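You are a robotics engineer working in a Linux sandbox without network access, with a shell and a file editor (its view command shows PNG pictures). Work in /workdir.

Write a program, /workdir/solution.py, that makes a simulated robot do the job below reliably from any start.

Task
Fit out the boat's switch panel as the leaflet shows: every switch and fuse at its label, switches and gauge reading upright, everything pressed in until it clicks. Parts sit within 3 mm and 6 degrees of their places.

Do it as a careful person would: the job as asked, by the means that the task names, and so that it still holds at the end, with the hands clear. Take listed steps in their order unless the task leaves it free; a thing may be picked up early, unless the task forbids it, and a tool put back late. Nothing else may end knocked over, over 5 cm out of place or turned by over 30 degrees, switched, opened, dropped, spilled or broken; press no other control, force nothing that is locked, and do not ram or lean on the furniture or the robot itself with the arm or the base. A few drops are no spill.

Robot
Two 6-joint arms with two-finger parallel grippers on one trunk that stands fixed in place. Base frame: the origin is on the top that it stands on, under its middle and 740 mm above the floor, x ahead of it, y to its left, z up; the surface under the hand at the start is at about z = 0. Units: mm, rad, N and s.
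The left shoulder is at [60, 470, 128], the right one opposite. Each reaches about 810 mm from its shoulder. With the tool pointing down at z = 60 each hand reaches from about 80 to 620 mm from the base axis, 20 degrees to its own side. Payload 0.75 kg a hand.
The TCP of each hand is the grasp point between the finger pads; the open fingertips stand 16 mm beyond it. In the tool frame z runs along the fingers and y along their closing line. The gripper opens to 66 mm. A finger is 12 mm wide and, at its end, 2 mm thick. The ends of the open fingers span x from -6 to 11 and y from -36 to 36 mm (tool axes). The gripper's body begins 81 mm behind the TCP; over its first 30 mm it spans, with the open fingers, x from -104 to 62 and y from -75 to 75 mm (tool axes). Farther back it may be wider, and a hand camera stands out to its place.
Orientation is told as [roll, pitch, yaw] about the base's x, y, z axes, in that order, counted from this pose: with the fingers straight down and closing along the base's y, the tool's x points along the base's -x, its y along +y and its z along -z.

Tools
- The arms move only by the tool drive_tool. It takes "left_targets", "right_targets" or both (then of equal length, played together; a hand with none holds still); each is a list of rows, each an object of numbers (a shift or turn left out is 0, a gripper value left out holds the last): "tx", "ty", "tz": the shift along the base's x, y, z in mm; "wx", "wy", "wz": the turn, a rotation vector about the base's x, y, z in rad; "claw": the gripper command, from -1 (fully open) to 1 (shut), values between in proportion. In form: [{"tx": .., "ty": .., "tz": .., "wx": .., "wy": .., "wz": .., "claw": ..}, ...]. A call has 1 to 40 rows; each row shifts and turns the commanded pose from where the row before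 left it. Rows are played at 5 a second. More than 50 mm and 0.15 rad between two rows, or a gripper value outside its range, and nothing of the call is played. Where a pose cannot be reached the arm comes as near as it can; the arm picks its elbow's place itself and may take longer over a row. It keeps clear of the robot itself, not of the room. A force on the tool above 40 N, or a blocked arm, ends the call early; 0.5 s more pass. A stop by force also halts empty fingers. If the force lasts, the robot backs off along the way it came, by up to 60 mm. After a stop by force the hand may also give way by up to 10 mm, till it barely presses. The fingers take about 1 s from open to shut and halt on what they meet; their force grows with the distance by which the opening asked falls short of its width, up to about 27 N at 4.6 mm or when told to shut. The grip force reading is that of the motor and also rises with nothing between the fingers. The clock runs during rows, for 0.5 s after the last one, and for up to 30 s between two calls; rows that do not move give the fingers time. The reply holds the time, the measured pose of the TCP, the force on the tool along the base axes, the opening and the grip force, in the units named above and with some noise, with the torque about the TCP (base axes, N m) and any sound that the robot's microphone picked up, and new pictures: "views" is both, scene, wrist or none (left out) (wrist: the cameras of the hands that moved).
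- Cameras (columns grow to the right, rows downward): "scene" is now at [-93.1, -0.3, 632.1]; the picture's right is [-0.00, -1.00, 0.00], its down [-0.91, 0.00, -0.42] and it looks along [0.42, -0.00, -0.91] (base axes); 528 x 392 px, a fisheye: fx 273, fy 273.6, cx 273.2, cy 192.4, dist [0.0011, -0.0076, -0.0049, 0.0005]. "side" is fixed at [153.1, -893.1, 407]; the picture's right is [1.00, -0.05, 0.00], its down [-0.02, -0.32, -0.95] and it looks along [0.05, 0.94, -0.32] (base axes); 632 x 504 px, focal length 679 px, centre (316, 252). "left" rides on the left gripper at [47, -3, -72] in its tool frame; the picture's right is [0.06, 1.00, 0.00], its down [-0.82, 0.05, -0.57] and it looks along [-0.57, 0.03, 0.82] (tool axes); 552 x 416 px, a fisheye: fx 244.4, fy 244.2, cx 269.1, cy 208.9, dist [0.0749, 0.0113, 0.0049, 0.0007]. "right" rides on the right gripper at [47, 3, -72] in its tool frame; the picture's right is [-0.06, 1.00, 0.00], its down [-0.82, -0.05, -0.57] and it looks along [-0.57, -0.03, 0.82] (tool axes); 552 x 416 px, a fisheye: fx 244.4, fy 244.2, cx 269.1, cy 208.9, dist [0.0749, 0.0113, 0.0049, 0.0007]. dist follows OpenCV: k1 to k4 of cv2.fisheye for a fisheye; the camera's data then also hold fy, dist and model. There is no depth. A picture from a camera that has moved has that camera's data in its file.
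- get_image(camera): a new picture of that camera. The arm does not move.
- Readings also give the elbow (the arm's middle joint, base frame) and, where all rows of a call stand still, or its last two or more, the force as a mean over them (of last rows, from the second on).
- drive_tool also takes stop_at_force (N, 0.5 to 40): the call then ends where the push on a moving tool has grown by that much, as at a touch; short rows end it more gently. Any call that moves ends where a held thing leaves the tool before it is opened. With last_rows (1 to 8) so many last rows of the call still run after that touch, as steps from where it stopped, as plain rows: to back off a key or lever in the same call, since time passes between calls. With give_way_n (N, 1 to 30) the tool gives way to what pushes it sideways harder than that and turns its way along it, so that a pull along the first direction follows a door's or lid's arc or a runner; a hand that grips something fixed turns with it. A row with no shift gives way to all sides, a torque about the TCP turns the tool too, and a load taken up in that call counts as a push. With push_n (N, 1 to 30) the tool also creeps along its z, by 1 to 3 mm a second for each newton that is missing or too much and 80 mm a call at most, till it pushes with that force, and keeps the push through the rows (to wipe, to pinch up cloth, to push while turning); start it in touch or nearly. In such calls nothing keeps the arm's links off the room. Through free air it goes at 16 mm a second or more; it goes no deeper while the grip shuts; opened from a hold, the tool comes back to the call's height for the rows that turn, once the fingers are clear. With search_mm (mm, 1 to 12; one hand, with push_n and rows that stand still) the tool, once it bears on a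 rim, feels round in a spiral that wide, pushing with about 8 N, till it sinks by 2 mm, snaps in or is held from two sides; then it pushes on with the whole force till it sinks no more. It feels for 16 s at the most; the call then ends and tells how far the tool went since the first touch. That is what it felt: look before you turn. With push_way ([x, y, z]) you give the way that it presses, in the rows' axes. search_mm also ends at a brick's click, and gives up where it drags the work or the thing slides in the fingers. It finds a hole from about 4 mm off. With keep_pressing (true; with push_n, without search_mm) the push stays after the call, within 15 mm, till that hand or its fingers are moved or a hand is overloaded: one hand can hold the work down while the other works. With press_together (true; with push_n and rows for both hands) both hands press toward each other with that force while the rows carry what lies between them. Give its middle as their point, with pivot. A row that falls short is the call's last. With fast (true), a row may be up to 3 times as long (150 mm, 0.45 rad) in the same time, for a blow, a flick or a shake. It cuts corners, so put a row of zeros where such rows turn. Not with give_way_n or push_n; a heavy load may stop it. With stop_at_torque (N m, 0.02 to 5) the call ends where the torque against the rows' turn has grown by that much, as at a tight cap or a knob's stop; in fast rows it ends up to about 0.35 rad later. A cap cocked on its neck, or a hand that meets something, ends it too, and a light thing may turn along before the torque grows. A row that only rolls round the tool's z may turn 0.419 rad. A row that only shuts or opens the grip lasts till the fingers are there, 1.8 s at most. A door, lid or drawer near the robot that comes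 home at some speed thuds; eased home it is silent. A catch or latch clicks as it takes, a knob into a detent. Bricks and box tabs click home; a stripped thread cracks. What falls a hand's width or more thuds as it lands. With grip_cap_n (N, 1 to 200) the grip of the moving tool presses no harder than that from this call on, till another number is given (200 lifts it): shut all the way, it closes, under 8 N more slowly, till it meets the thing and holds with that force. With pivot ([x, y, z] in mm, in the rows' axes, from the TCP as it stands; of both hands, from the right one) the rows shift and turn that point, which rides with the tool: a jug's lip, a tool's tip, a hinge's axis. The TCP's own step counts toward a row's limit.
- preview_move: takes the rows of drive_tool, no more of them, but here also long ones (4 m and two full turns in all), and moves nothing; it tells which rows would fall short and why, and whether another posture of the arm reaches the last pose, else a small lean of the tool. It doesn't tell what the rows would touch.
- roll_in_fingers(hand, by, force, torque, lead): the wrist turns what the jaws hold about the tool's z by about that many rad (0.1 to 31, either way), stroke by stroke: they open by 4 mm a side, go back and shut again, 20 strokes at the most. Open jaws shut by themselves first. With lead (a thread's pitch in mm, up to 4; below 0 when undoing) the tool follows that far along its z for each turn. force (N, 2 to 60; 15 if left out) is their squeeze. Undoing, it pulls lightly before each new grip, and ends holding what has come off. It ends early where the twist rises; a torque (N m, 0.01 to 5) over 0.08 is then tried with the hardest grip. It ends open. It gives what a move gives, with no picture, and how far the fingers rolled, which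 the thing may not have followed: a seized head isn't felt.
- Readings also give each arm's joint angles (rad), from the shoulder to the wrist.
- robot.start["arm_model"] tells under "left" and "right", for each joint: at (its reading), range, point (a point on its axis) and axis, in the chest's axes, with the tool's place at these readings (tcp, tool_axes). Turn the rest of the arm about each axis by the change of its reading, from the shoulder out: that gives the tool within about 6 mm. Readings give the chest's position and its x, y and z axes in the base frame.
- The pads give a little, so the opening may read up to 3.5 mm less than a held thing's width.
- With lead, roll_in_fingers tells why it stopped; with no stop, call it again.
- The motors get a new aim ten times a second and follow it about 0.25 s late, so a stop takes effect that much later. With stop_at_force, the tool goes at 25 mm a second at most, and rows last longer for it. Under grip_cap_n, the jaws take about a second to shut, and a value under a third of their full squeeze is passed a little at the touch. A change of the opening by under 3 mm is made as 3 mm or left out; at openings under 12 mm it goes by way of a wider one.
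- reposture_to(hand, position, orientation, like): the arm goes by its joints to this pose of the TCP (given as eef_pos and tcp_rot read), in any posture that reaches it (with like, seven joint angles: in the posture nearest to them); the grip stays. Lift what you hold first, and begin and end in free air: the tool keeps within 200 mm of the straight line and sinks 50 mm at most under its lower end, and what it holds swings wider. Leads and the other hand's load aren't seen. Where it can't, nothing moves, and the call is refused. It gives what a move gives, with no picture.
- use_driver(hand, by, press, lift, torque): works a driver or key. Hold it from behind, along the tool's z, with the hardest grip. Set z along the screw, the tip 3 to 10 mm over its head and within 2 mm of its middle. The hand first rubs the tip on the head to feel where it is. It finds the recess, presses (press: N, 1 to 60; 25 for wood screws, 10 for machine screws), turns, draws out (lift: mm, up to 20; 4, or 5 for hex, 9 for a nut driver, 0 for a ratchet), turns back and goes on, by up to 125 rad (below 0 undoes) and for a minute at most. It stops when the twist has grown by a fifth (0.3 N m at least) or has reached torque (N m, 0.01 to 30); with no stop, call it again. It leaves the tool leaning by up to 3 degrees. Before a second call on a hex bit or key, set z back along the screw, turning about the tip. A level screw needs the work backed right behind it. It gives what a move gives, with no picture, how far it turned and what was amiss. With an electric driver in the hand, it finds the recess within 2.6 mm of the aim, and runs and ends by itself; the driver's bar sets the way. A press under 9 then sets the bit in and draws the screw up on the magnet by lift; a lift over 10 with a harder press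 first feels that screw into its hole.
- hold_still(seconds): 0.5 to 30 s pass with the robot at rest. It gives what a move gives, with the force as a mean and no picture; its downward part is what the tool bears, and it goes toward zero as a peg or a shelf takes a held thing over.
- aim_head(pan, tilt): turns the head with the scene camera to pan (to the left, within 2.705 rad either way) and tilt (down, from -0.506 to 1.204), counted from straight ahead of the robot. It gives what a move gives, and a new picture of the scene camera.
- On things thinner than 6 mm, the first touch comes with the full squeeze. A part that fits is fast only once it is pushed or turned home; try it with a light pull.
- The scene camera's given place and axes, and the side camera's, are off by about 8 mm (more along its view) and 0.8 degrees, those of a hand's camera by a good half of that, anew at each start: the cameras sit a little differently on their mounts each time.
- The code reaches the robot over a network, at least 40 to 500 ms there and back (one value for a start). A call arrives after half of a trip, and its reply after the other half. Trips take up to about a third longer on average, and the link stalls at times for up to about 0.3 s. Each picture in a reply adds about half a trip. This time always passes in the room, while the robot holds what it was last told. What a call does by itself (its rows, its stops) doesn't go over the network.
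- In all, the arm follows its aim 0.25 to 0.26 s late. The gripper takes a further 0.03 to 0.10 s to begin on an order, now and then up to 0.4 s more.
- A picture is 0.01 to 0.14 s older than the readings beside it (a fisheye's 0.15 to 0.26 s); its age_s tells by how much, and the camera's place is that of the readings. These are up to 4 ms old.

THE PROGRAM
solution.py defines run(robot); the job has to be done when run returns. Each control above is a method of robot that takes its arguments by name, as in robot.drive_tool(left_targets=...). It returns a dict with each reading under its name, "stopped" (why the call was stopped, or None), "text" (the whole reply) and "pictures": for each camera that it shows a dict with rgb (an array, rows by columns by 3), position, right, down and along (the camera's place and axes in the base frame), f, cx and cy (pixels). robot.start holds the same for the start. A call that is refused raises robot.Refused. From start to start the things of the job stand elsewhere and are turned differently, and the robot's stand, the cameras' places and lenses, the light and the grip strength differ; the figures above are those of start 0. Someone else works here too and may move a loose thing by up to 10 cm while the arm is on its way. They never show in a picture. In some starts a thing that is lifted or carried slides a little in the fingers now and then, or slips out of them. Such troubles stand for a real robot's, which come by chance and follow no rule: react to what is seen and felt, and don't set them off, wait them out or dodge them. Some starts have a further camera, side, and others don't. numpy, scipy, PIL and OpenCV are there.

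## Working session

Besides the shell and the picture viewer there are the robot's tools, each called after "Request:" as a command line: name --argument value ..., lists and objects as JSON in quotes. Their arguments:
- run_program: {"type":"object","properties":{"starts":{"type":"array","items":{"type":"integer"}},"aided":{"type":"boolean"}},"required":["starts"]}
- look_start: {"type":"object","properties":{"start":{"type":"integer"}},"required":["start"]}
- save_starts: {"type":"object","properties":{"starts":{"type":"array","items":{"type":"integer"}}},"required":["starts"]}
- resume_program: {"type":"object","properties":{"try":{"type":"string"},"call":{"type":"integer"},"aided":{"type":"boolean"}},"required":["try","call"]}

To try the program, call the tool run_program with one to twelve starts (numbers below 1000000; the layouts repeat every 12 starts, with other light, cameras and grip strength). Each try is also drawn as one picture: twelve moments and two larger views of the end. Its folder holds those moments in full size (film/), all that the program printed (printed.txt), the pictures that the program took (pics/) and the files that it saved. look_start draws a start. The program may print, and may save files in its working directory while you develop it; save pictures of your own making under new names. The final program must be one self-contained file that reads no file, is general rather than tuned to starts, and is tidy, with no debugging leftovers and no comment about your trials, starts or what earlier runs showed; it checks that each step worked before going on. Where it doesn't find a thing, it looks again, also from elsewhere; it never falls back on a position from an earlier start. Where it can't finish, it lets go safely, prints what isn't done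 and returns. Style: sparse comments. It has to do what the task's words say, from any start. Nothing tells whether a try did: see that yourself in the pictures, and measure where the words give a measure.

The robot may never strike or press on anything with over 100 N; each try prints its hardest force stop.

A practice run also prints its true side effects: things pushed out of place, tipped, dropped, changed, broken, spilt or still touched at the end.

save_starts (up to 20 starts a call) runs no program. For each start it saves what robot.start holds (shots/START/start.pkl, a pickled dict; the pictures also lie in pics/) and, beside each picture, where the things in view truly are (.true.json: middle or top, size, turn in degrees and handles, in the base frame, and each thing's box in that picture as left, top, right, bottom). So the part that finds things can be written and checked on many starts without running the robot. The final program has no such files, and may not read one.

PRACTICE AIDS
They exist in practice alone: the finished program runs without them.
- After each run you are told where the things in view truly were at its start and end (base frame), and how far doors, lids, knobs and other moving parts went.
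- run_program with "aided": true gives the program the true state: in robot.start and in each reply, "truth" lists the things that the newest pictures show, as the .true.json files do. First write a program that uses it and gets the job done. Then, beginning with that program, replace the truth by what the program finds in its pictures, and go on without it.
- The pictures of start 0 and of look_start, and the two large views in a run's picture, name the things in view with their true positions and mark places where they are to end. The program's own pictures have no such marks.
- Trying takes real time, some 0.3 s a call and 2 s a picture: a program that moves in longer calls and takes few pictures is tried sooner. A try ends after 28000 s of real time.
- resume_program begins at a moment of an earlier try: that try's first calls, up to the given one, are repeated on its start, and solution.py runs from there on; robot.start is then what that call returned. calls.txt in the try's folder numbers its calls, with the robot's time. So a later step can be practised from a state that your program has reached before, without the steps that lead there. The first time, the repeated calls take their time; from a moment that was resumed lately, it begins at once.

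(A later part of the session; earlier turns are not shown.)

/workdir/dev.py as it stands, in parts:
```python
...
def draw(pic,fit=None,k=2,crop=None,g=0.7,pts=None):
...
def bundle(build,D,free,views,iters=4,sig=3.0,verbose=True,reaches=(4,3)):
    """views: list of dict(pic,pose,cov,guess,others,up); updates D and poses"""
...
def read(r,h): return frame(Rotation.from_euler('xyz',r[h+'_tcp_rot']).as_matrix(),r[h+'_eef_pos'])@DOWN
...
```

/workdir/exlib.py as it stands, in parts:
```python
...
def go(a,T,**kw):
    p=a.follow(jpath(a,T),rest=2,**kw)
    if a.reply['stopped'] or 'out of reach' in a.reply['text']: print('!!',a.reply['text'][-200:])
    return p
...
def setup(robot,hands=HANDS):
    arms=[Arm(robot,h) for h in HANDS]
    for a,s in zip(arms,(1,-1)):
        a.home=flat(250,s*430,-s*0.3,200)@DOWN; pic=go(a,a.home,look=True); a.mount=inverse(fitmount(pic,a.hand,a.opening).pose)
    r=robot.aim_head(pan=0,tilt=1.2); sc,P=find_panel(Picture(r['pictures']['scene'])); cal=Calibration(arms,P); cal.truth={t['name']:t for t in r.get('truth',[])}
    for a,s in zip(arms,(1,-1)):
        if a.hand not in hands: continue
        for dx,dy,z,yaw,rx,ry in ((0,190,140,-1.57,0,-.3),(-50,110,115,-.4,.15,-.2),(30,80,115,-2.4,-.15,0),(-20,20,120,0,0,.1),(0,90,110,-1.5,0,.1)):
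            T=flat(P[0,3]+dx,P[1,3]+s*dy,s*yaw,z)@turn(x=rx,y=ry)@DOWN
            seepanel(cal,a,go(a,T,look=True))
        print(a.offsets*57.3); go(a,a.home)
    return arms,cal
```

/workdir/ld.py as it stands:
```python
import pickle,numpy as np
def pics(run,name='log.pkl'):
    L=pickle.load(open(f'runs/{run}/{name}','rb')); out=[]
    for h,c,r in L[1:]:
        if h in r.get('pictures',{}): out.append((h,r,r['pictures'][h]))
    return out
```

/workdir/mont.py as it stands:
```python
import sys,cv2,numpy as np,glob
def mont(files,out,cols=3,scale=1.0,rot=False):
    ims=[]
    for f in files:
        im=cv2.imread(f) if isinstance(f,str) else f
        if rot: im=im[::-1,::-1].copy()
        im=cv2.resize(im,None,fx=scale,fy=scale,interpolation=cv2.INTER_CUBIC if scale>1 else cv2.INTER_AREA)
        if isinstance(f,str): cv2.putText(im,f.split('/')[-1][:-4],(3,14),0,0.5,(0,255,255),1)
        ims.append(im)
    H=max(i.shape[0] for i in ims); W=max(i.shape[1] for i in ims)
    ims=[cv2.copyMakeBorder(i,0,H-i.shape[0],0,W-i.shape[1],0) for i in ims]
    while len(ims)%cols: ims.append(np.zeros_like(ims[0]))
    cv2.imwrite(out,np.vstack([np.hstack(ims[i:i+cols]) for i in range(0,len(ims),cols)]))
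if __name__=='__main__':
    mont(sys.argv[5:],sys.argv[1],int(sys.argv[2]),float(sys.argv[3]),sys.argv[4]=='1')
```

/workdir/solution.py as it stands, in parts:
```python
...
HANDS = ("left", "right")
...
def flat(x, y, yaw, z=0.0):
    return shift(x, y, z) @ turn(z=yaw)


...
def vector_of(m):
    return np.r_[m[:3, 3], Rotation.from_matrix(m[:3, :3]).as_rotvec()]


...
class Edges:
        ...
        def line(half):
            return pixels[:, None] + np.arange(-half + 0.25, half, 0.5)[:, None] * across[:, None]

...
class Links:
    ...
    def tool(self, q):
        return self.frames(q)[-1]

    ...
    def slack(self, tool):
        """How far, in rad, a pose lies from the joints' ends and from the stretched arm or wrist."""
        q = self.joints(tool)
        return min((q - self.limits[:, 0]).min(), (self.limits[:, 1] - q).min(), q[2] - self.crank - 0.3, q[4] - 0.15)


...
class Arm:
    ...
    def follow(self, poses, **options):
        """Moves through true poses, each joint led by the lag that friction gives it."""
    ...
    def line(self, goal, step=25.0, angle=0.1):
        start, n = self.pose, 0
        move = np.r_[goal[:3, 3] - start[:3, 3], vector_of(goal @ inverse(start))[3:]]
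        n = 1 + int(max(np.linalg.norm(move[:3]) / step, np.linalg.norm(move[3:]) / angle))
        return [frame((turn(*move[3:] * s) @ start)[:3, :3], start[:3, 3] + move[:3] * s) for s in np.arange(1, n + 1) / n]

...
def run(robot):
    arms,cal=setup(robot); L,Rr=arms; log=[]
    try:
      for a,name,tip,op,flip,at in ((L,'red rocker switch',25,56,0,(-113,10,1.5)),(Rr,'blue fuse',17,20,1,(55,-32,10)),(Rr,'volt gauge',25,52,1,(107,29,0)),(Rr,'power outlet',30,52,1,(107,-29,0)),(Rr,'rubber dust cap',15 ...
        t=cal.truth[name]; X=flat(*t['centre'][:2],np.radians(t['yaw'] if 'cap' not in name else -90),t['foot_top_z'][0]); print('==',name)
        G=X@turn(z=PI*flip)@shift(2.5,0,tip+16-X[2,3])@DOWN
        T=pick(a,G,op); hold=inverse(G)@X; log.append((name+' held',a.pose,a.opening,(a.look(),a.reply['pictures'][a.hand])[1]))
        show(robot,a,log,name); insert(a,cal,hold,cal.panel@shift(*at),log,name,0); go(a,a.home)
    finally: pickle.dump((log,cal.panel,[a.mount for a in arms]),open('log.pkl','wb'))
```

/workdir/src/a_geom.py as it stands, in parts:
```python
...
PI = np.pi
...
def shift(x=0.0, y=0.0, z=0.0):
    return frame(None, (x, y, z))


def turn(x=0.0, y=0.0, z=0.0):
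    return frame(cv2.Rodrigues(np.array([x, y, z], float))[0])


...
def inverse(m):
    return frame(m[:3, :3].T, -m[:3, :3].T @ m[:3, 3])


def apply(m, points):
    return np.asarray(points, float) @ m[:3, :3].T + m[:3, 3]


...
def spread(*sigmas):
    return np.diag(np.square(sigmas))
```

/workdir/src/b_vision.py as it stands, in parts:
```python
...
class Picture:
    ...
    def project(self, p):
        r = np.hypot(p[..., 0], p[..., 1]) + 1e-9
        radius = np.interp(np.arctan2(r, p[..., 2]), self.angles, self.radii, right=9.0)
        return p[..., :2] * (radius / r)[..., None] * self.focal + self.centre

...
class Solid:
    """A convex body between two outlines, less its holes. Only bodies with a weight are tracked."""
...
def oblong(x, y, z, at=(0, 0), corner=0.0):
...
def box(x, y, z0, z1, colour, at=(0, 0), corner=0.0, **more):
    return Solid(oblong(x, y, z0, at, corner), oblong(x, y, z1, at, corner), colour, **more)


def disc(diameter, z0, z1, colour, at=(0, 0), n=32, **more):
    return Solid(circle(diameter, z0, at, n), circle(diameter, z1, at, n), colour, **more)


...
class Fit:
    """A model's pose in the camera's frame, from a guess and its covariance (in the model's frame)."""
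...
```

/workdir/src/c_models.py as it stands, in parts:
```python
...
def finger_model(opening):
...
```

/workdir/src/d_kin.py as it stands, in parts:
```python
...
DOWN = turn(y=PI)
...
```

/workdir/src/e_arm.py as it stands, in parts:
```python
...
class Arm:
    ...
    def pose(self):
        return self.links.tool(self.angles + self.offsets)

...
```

View /workdir/v/a.png

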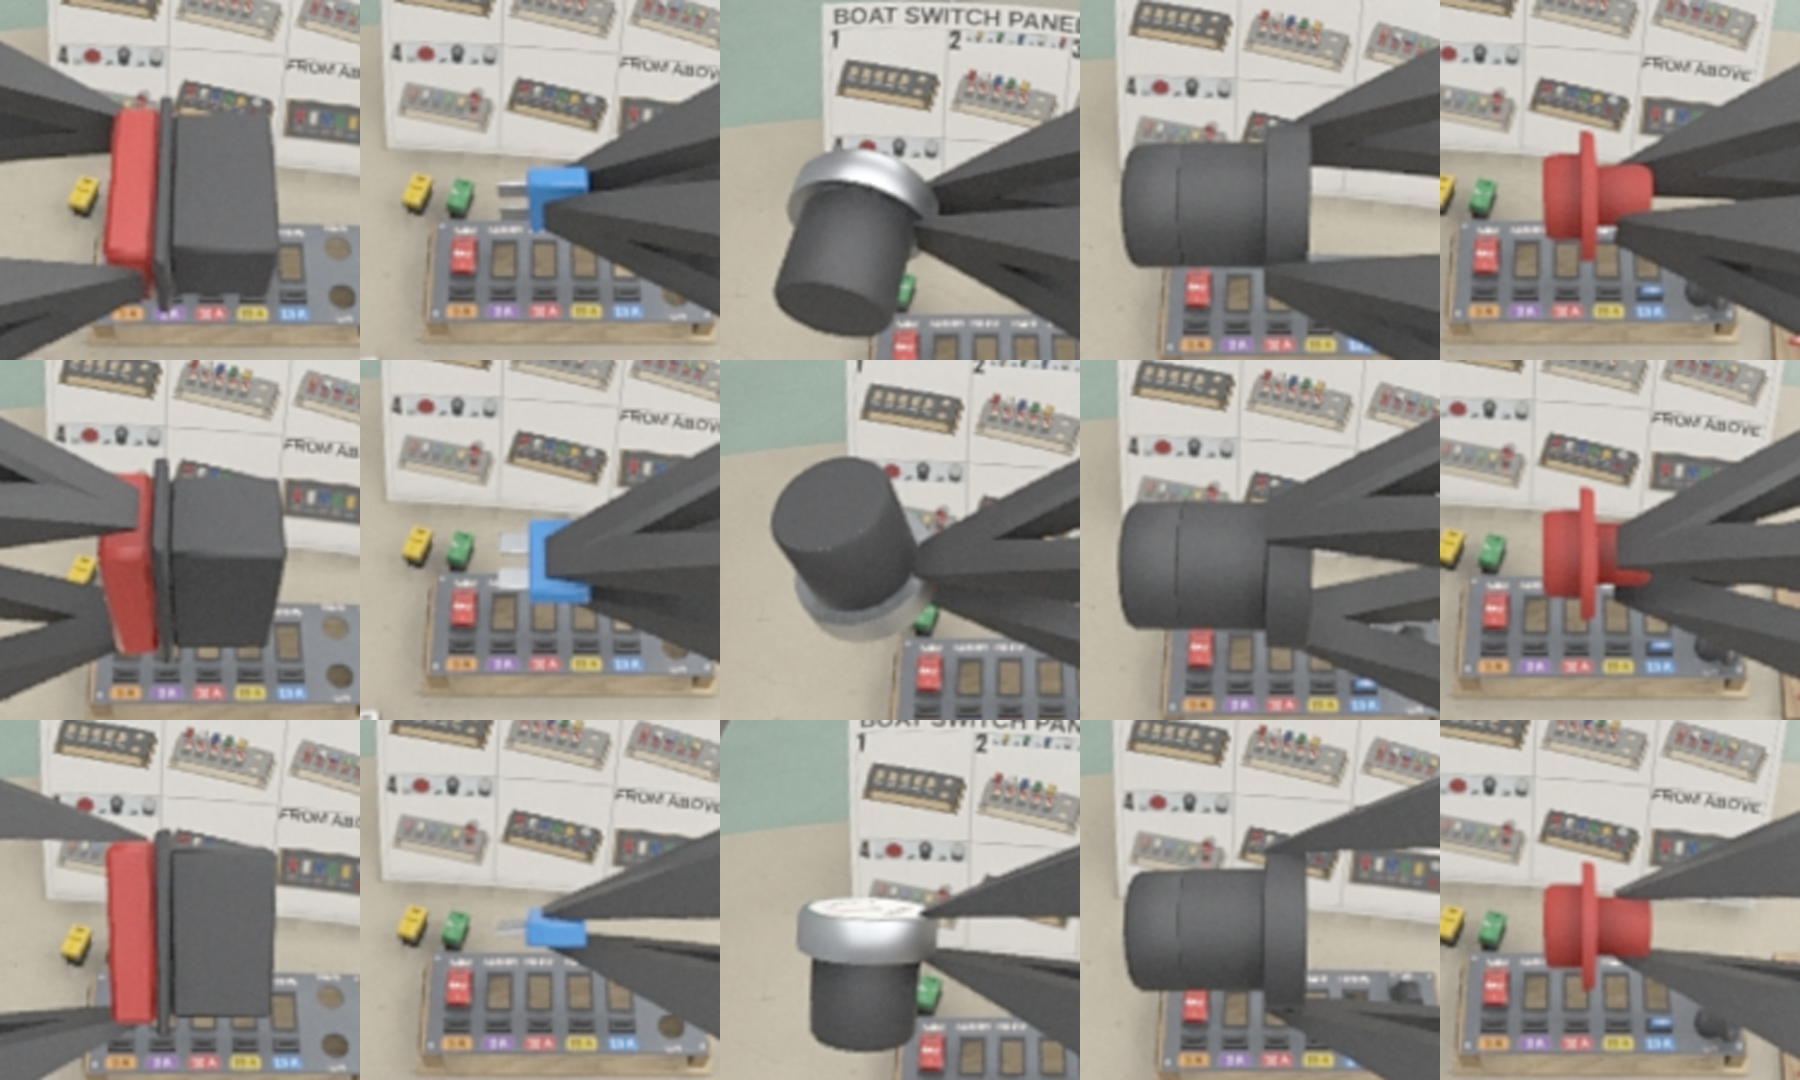

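View /workdir/v/b.png

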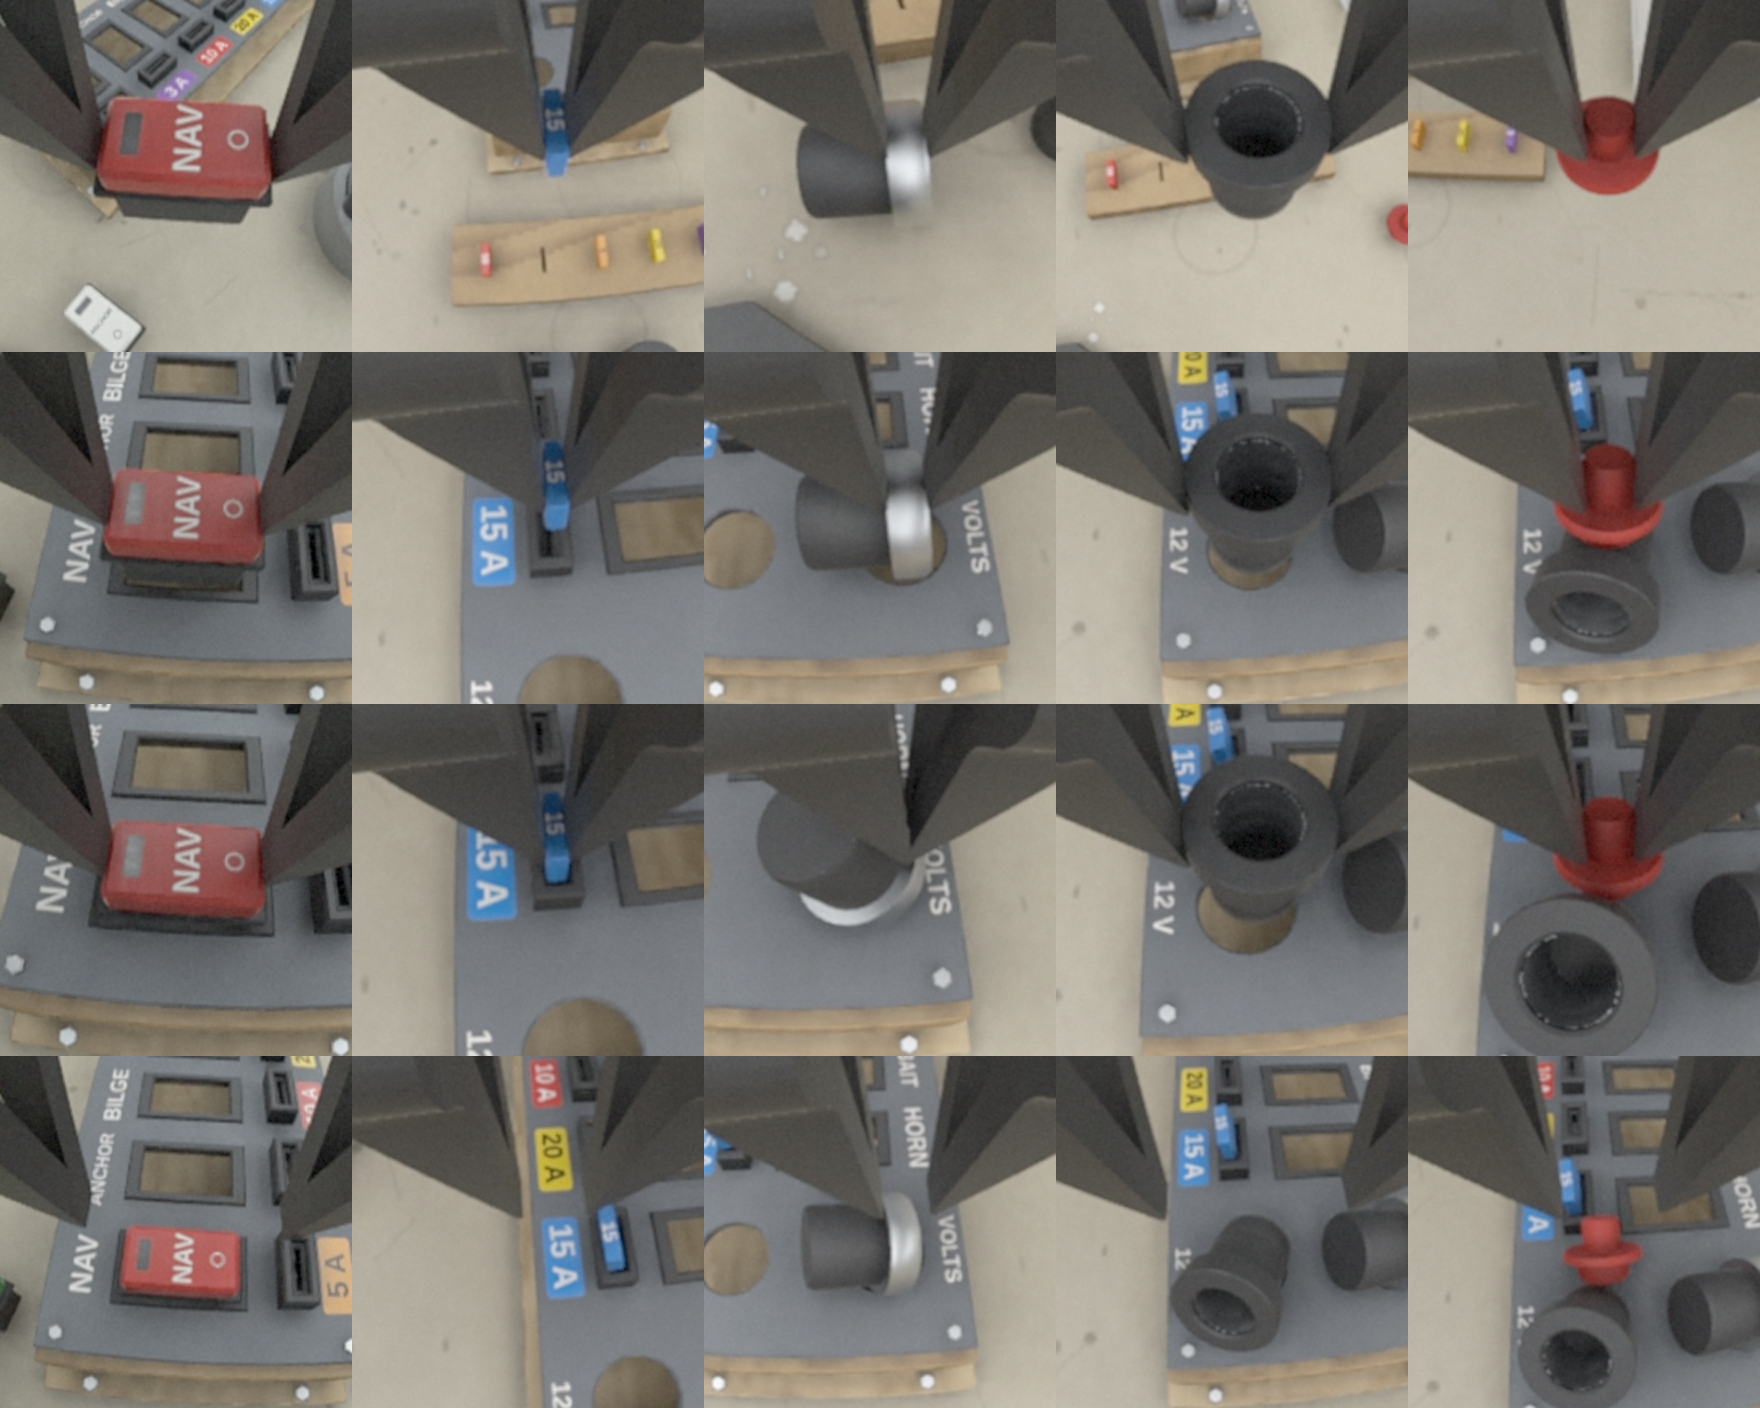

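```bash
cd /workdir; export OMP_NUM_THREADS=1; cat > m_parts.py <<'E'
from dev import *
log,PP,M=pickle.load(open('runs/012_start0/log.pkl','rb'))
DK=(58,58,58)
def moved(m,*outlines): return [apply(m,o) for o in outlines]
def switch(D,c=(190,50,48)):
    m=shift(y=D['cy'],z=D['top'])@turn(x=D['tilt']/20)
    o=lambda i,z:oblong(D['cw']-2*i,D['cl']-2*i,z,corner=2.6-i)
    return [box(D['bw'],D['bl'],0,D['bh'],DK),box(D['fw'],44,D['bh'],D['bh']+D['ft'],DK,corner=1.5),
      Solid(*moved(m,o(0,-D['ch']),o(0,-D['r'])),c),Solid(*moved(m,o(0,-D['r']),o(D['r'],0)),c)]
def fuse(D,c=(60,130,210)):
    return [box(19,D['t'],D['z0'],D['top'],c)]+[box(D['w'],0.8,0,D['z0'],(185,185,185),(s*D['x'],0)) for s in (1,-1)]
def outlet(D):
    return [disc(D['bd'],0,D['bh'],DK),disc(36,D['bh'],D['top'],(62,62,64),holes=[disc(D['hd'],10,D['top'],(18,18,18))])]
def cap(D,c=(170,48,48)):
    return [disc(D['pd'],0,D['z0'],c),disc(30,D['z0'],D['z1'],c),disc(D['kd'],D['z1'],D['top'],c)]
CASES={'red rocker switch':(switch,dict(bw=21,bl=37,bh=21,fw=24,ft=2,cw=22,cl=40,ch=9,top=34,tilt=1,cy=0,r=1.2),41,0),
 'blue fuse':(fuse,dict(t=5,z0=7,top=19,w=5,x=4.6),26,1),'power outlet':(outlet,dict(bd=28,bh=30,top=39,hd=21),46,1),'rubber dust cap':(cap,dict(pd=20,z0=8,z1=11,kd=14,top=23),31,1)}
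ims=[]
for name,(build,D,h,flip) in CASES.items():
    hold=inverse(turn(z=PI*flip)@shift(2.5,0,h)@DOWN); V=[]
    for n,T,w,d in log:
        if n!=name: continue
        pic=Picture(d); tool=inverse(pic.pose)@T; up=-pic.pose[2,:3]*-1; S=build(D); best=None
        for dx in (-12,-6,0,6,12):
          for dy in (-12,-6,0,6,12):
            t=shift(dx,dy)@tool
            f=Fit(pic,S,t@hold,spread(6,6,6,.05,.05,.05),[(finger_model(w),t)],up,(190,188,180),reaches=(10,5,3))
            if best is None or f.support>best.support: best=f
        V.append(dict(pic=pic,pose=best.pose,cov=spread(6,6,6,.08,.08,.08),others=[(finger_model(w),best.pose@inverse(hold))],up=up,ground=(190,188,180)))
    print(name); bundle(build,D,list(D),V,4)
    for v in V:
        c=v['pic'].project(apply(v['pose'],[0,0,15])); ims.append(draw(v['pic'],v['fit'],3,(*c,65),0.6))
mont([ims[3*i+j] for j in range(3) for i in range(4)],'v/a.png',4)
E
time python m_parts.py | grep -v '^[012] '
```

```text
red rocker switch
3 q 0.335 rms 0.49 step 1.46
bw=22.36(0.71) bl=38.35(0.64) bh=21.40(0.40) fw=28.26(1.69) ft=2.97(0.23) cw=24.42(1.54) cl=40.30(1.40) ch=8.74(0.23) top=34.59(0.59) tilt=0.58(0.20) cy=-0.11(0.63) r=0.86(0.29)
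blue fuse
3 q 0.43 rms 0.278 step 0.51
t=5.27(0.53) z0=6.32(0.66) top=16.81(0.85) w=4.24(0.49) x=4.26(0.21)
power outlet
3 q 0.346 rms 0.441 step 0.16
bd=28.20(0.47) bh=29.72(0.53) top=38.20(1.26) hd=21.00(3.00)
rubber dust cap
3 q 0.472 rms 0.323 step 0.21
pd=18.74(0.54) z0=7.95(0.23) z1=10.81(0.28) kd=13.91(0.44) top=22.71(0.53)
real	0m6.908s
user	0m6.473s
sys	0m0.397s
```

View /workdir/v/a.png

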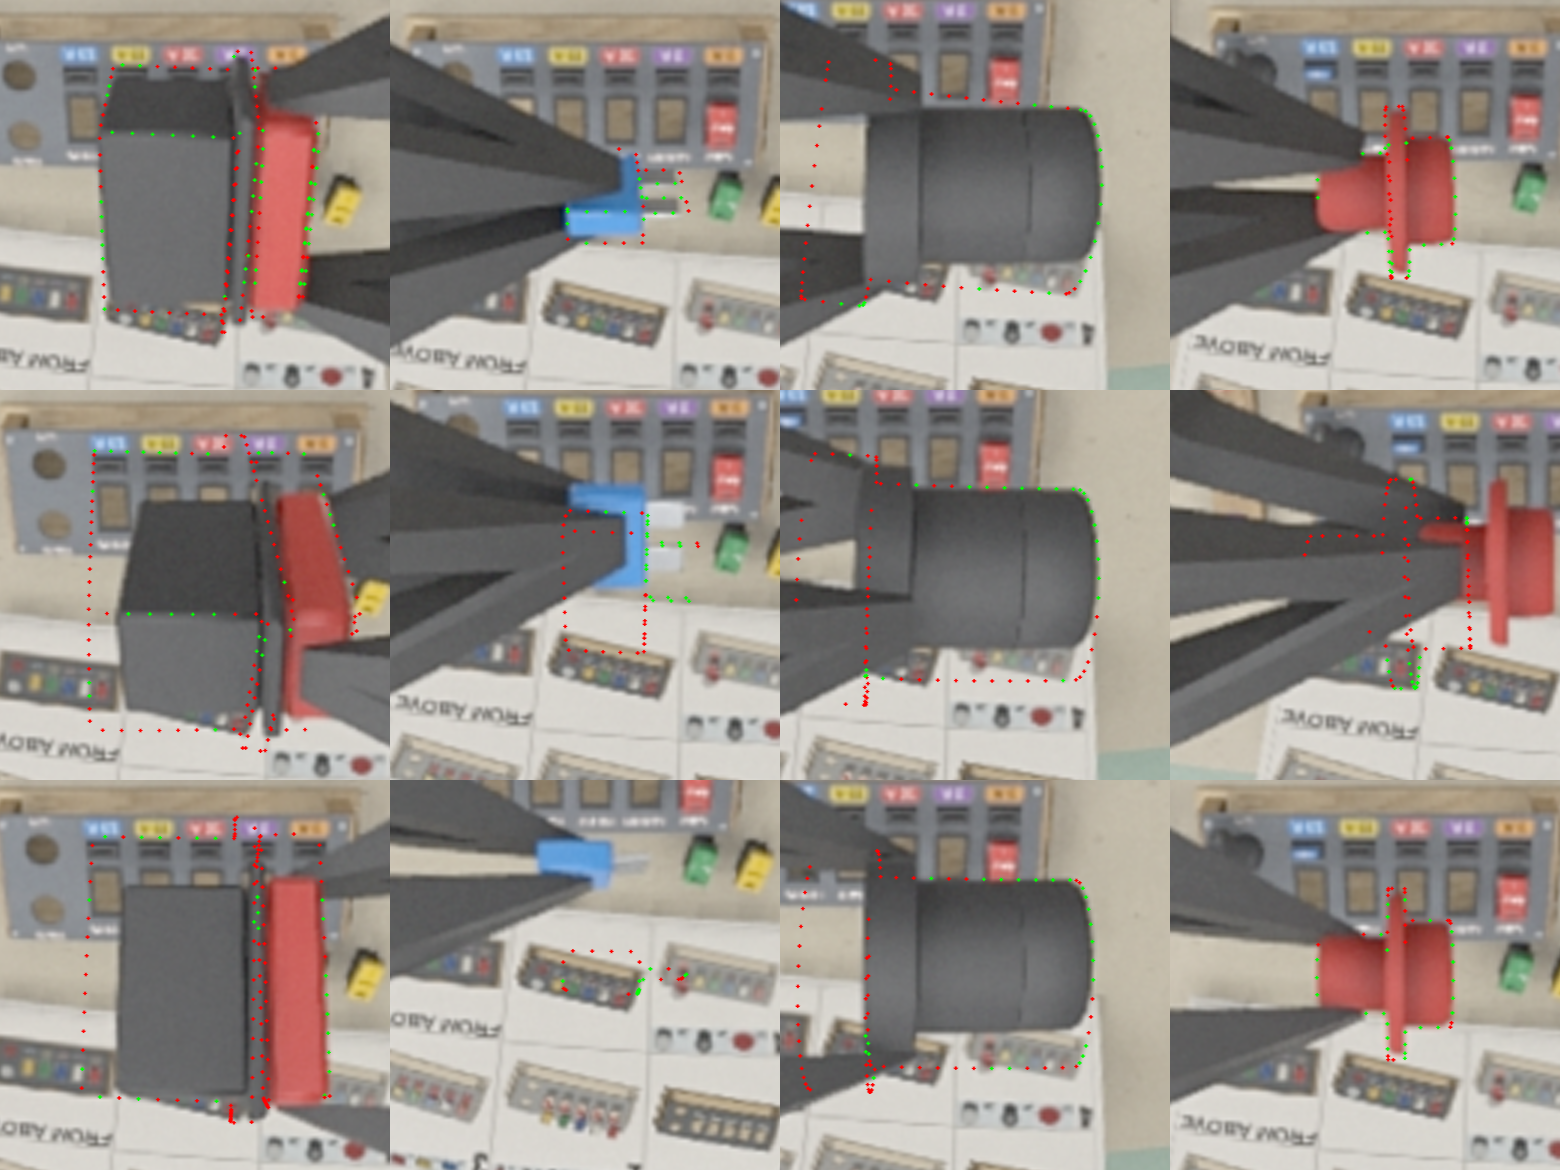

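```bash
cd /workdir; export OMP_NUM_THREADS=1; python - <<'E'
s=open('m_parts.py').read()
s=s.replace("""        for dx in (-12,-6,0,6,12):
          for dy in (-12,-6,0,6,12):
            t=shift(dx,dy)@tool""","""        for dx,dy,dz in itertools.product((-10,-5,0,5,10),(-15,-10,-5,0,5,10),(16,24)):
            t=shift(dx,dy,dz)@tool""").replace("best.support: best=f","best.support: best=f; at=dx,dy,dz").replace("        V.append(","        print(at,vector_of(best.pose@inverse(hold))[:3]-tool[:3,3])\n        V.append(").replace("spread(6,6,6,.05,.05,.05)","spread(4,4,4,.03,.03,.03)").replace("reaches=(10,5,3)","reaches=(7,4,3)")
open('m_parts.py','w').write(s)
E
time python m_parts.py | grep -v '^[012] '
cat > ex6.py <<'E'
def run(robot):
    arms,cal=setup(robot); L,Rr=arms; log=[]
    for a,names in ((L,('white rocker switch','blue rocker switch','yellow rocker switch','red rocker switch')),(Rr,('orange fuse','volt gauge','power outlet','rubber dust cap'))):
      for name in names:
        c=cal.truth[name]['centre']; out=np.arctan2(c[1]-a.links.shoulder[1],c[0]-60)
        for yaw,tilt,z in ((0,0.35,75),(1.3,0.3,75),(-1.3,0.3,75),(2.4,0.4,75),(-2.4,0.45,75),(0.6,-0.2,85),(-0.7,0.75,70),(1.7,0.75,70)):
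            T=flat(c[0],c[1],out+yaw,20)@turn(y=-tilt)@shift(z=z-10)@DOWN; cam=T@a.mount
            if a.links.slack(T)<0.1 or min(np.linalg.norm(p[:2]-a.links.shoulder[:2]) for p in (T[:3,3],cam[:3,3]))<185 or np.linalg.norm(T[:2,3])<170 or T[0,3]>345: continue
            if abs(apply(inverse(cal.panel),cam[:3,3])[0])<190 and cam[2,3]<110: continue
            go(a,shift(z=50)@T); pic=go(a,T,look=True); log.append((name,a.hand,a.angles,a.opening,a.reply['pictures'][a.hand])); a.follow(a.line(shift(z=50)@T))
      go(a,a.home)
    pickle.dump(([(n,h,arms[HANDS.index(h)].links.tool(q+arms[HANDS.index(h)].offsets),w,d) for n,h,q,w,d in log],cal.panel,[a.mount for a in arms],cal.truth),open('log.pkl','wb')); print(len(log))
E
cat src/[a-e]_*.py exlib.py ex6.py > solution.py
```

```text
(0, 0, 24) [-0.29 -1.73 22.47]
(-5, 0, 16) [-1.11 -0.64 16.5 ]
(0, 0, 24) [ 0.03 -1.5  23.54]
red rocker switch
3 q 0.553 rms 0.369 step 0.55
bw=21.39(0.59) bl=36.20(0.49) bh=20.87(0.34) fw=25.90(1.20) ft=3.39(0.21) cw=22.41(0.92) cl=38.60(0.65) ch=8.68(0.19) top=33.69(0.46) tilt=-0.17(0.13) cy=1.13(0.31) r=0.63(0.27)
(-5, 0, 24) [-5.4  -1.77 25.36]
(-5, 0, 16) [-5.82  0.17 19.18]
(10, -15, 16) [  8.3  -17.92  14.37]
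blue fuse
3 q 0.488 rms 0.289 step 0.04
t=4.55(0.44) z0=6.47(0.37) top=18.73(0.63) w=5.12(0.57) x=4.81(0.25)
(-5, 0, 16) [-5.27 -1.67 23.7 ]
(-5, -5, 24) [-4.66 -2.05 24.36]
(-5, 0, 24) [-5.22 -1.34 23.87]
power outlet
3 q 0.756 rms 0.269 step 0.07
bd=28.50(0.42) bh=29.63(0.43) top=39.14(0.57) hd=21.27(2.30)
(-5, -5, 24) [-5.89 -2.56 24.71]
(-5, -5, 24) [-5.99 -3.84 27.66]
(-5, 0, 16) [-6.13 -0.08 22.4 ]
rubber dust cap
3 q 0.671 rms 0.313 step 0.13
pd=19.86(0.40) z0=8.30(0.19) z1=11.33(0.22) kd=14.33(0.41) top=23.61(0.38)
real	0m14.750s
user	0m13.982s
sys	0m0.633s
```

View /workdir/v/a.png

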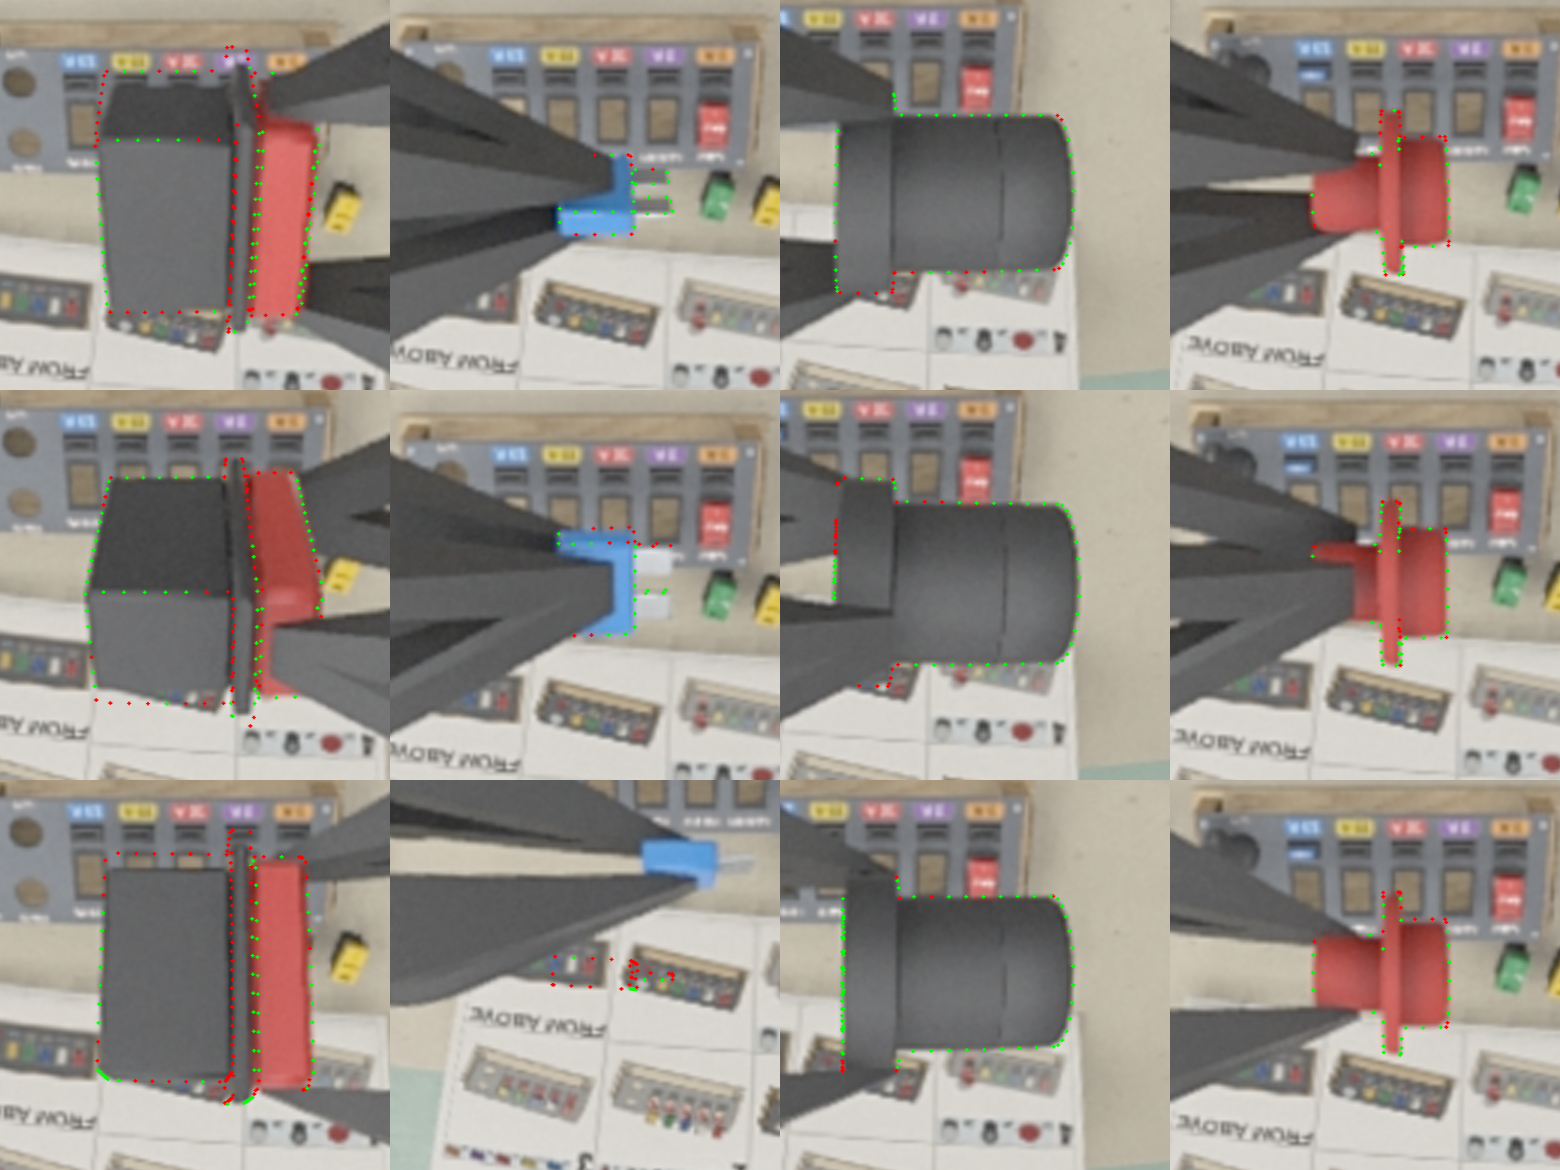

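Request:
run_program --starts '[0,12]' --aided true

```text
start 0: the program ran to its end; ended at 577 s after 154 calls; force stops 0; side effects: none; picture: runs/013_start0/film.png
truly, at the start (base frame, mm): red rocker switch middle [89.0, 114.0, 18.0], turned -53.0 degrees; white rocker switch middle [100.0, 169.0, 18.0], turned -85.0 degrees; blue rocker switch middle [118.0, 238.0, 18.0], turned -56.0 degrees; green rocker switch middle [321.0, 84.0, 18.0], turned -105.0 degrees; yellow rocker switch middle [329.0, 135.0, 18.0], turned -108.0 degrees; orange fuse middle [214.0, -266.0, 17.0], turned -94.0 degrees; purple fuse middle [281.0, -271.0, 17.0], turned -94.0 degrees; red fuse middle [146.0, -262.0, 17.0], turned -94.0 degrees; yellow fuse middle [248.0, -269.0, 17.0], turned -94.0 degrees; blue fuse middle [180.0, -264.0, 17.0], turned -94.0 degrees; volt gauge middle [164.0, -344.0, 17.0], turned -104.0 degrees; power outlet middle [223.0, -339.0, 20.0], turned -101.0 degrees; rubber dust cap middle [336.0, -349.0, 12.0], turned -66.0 degrees; switch panel leaflet middle [488.0, -34.0, 133.0], turned -96.0 degrees; fuse stand middle [214.0, -266.0, 7.0], turned -4.0 degrees
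truly, at the end (base frame, mm): red rocker switch middle [89.0, 114.0, 18.0], turned -53.0 degrees; white rocker switch middle [100.0, 169.0, 18.0], turned -85.0 degrees; blue rocker switch middle [118.0, 238.0, 18.0], turned -56.0 degrees; green rocker switch middle [321.0, 84.0, 18.0], turned -105.0 degrees; yellow rocker switch middle [329.0, 135.0, 18.0], turned -108.0 degrees; orange fuse middle [214.0, -266.0, 17.0], turned -94.0 degrees; purple fuse middle [281.0, -271.0, 17.0], turned -94.0 degrees; red fuse middle [146.0, -262.0, 17.0], turned -94.0 degrees; yellow fuse middle [248.0, -269.0, 17.0], turned -94.0 degrees; blue fuse middle [180.0, -264.0, 17.0], turned -94.0 degrees; volt gauge middle [164.0, -344.0, 17.0], turned -104.0 degrees; power outlet middle [223.0, -339.0, 20.0], turned -101.0 degrees; rubber dust cap middle [336.0, -349.0, 12.0], turned -66.0 degrees; fuse stand middle [214.0, -266.0, 7.0], turned -4.0 degrees; motor rotor middle [235.0, -840.0, 50.0], turned -80.0 degrees
panel q 0.83 sup 433 [ 7.54 -3.35  7.6  -1.35 -1.2   0.9 ] sd [17.22 21.97 11.63  2.79  2.39  3.57]
panel q 0.86 sup 336 [ 1.43 -0.3  -0.99 -0.66  0.21  0.01] sd [1.08 2.27 2.38 0.64 0.62 0.18]
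panel q 0.78 sup 458 [ 0.24 -0.33 -0.4   0.21 -0.07 -0.03] sd [0.67 0.54 0.62 0.17 0.15 0.09]
panel q 0.88 sup 589 [-0.26 -0.85 -0.36 -0.36  0.37  0.08] sd [0.31 0.54 0.32 0.13 0.16 0.07]
panel q 0.81 sup 638 [-0.02 -0.11  0.07  0.1   0.06 -0.02] sd [0.17 0.17 0.18 0.12 0.09 0.05]
[-0.23  0.03  0.31  1.91  0.14 -0.48]
panel q 0.81 sup 383 [ 2.34 12.88  3.29 -2.71  0.87 -6.4 ] sd [12.82 19.12 11.46  2.76  2.42  3.37]
panel q 0.85 sup 369 [ 0.25 -2.01  1.34 -0.3   0.17  0.18] sd [1.18 1.13 1.38 0.37 0.29 0.15]
panel q 0.80 sup 474 [ 0.01 -0.6   0.5   0.03 -0.01  0.04] sd [0.66 0.57 0.52 0.15 0.13 0.09]
panel q 0.88 sup 643 [ 0.89 -0.53 -0.31 -0.18 -0.28  0.  ] sd [0.3  0.41 0.37 0.16 0.14 0.07]
panel q 0.83 sup 569 [ 0.05  0.15 -0.09  0.05  0.08 -0.07] sd [0.19 0.17 0.18 0.11 0.08 0.05]
[ 1.    0.37 -0.29 -1.58 -0.27 -4.9 ]
39

start 12: the program ran to its end; ended at 549 s after 154 calls; force stops 0; side effects: none; picture: runs/013_start12/film.png
truly, at the start (base frame, mm): red rocker switch middle [89.0, 114.0, 18.0], turned -53.0 degrees; white rocker switch middle [101.0, 169.0, 18.0], turned -85.0 degrees; blue rocker switch middle [118.0, 238.0, 18.0], turned -56.0 degrees; green rocker switch middle [321.0, 84.0, 18.0], turned -105.0 degrees; yellow rocker switch middle [329.0, 135.0, 18.0], turned -108.0 degrees; orange fuse middle [213.0, -266.0, 17.0], turned -94.0 degrees; purple fuse middle [281.0, -271.0, 17.0], turned -94.0 degrees; red fuse middle [146.0, -262.0, 17.0], turned -94.0 degrees; yellow fuse middle [247.0, -269.0, 17.0], turned -94.0 degrees; blue fuse middle [180.0, -264.0, 17.0], turned -94.0 degrees; volt gauge middle [164.0, -344.0, 17.0], turned -104.0 degrees; power outlet middle [223.0, -339.0, 20.0], turned -101.0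 degrees; rubber dust cap middle [335.0, -349.0, 12.0], turned -66.0 degrees; fuse stand middle [213.0, -266.0, 7.0], turned -4.0 degrees; switch panel leaflet middle [488.0, -34.0, 133.0], turned -96.0 degrees
truly, at the end (base frame, mm): red rocker switch middle [89.0, 114.0, 18.0], turned -53.0 degrees; white rocker switch middle [101.0, 169.0, 18.0], turned -85.0 degrees; blue rocker switch middle [118.0, 238.0, 18.0], turned -56.0 degrees; green rocker switch middle [321.0, 84.0, 18.0], turned -105.0 degrees; yellow rocker switch middle [329.0, 135.0, 18.0], turned -108.0 degrees; orange fuse middle [213.0, -266.0, 17.0], turned -94.0 degrees; purple fuse middle [281.0, -271.0, 17.0], turned -94.0 degrees; red fuse middle [146.0, -262.0, 17.0], turned -94.0 degrees; yellow fuse middle [247.0, -269.0, 17.0], turned -94.0 degrees; blue fuse middle [180.0, -264.0, 17.0], turned -94.0 degrees; volt gauge middle [164.0, -344.0, 17.0], turned -104.0 degrees; power outlet middle [223.0, -339.0, 20.0], turned -101.0 degrees; rubber dust cap middle [335.0, -349.0, 12.0], turned -66.0 degrees; fuse stand middle [213.0, -266.0, 7.0], turned -4.0 degrees; motor rotor middle [235.0, -840.0, 50.0], turned -80.0 degrees
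panel q 0.83 sup 442 [-5.82 -7.03  7.3  -1.15 -1.19  1.09] sd [17.15 22.06 11.65  2.79  2.38  3.57]
panel q 0.88 sup 383 [ 0.65 -1.62 -1.75 -0.92  0.19 -0.17] sd [0.98 2.14 2.23 0.65 0.61 0.17]
panel q 0.82 sup 475 [ 0.14 -0.48 -0.43  0.25 -0.01 -0.  ] sd [0.68 0.55 0.59 0.17 0.15 0.09]
panel q 0.86 sup 600 [-0.28 -0.82 -0.12 -0.21  0.35  0.  ] sd [0.31 0.54 0.3  0.13 0.16 0.07]
panel q 0.81 sup 647 [ 0.24 -0.16  0.13  0.2   0.12 -0.06] sd [0.16 0.16 0.17 0.11 0.08 0.05]
[-0.17 -0.    0.29  2.    0.24 -0.33]
panel q 0.85 sup 397 [ 2.18 13.65  4.37 -2.7   0.92 -6.21] sd [12.94 19.52 12.01  2.74  2.44  3.37]
panel q 0.82 sup 373 [ 0.11 -2.1   1.08 -0.17  0.35  0.09] sd [1.2  1.16 1.41 0.36 0.29 0.15]
panel q 0.83 sup 474 [-0.03 -1.05  0.62 -0.01  0.03  0.04] sd [0.67 0.58 0.51 0.14 0.13 0.09]
panel q 0.86 sup 617 [ 0.96 -0.69 -0.48 -0.03 -0.31  0.  ] sd [0.3  0.4  0.38 0.16 0.14 0.07]
panel q 0.86 sup 580 [ 0.4   0.09  0.01  0.06 -0.02  0.03] sd [0.2  0.17 0.18 0.11 0.08 0.05]
[ 1.02  0.45 -0.33 -1.64 -0.32 -4.8 ]
39
```

```bash
cd /workdir; export OMP_NUM_THREADS=1; cat > t6.py <<'E'
from dev import *
log,PP,M,TR=pickle.load(open('runs/013_start0/log.pkl','rb')); ims=[]
for n,h,T,w,d in log:
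    pic=Picture(d); C=T@M[HANDS.index(h)]; c=pic.project(apply(inverse(C),TR[n]['centre'])); ims.append(draw(pic,None,1.7,(*c,65),0.65))
mont(ims,'v/a.png',8)
E
python t6.py
```

```text
(no output)
```

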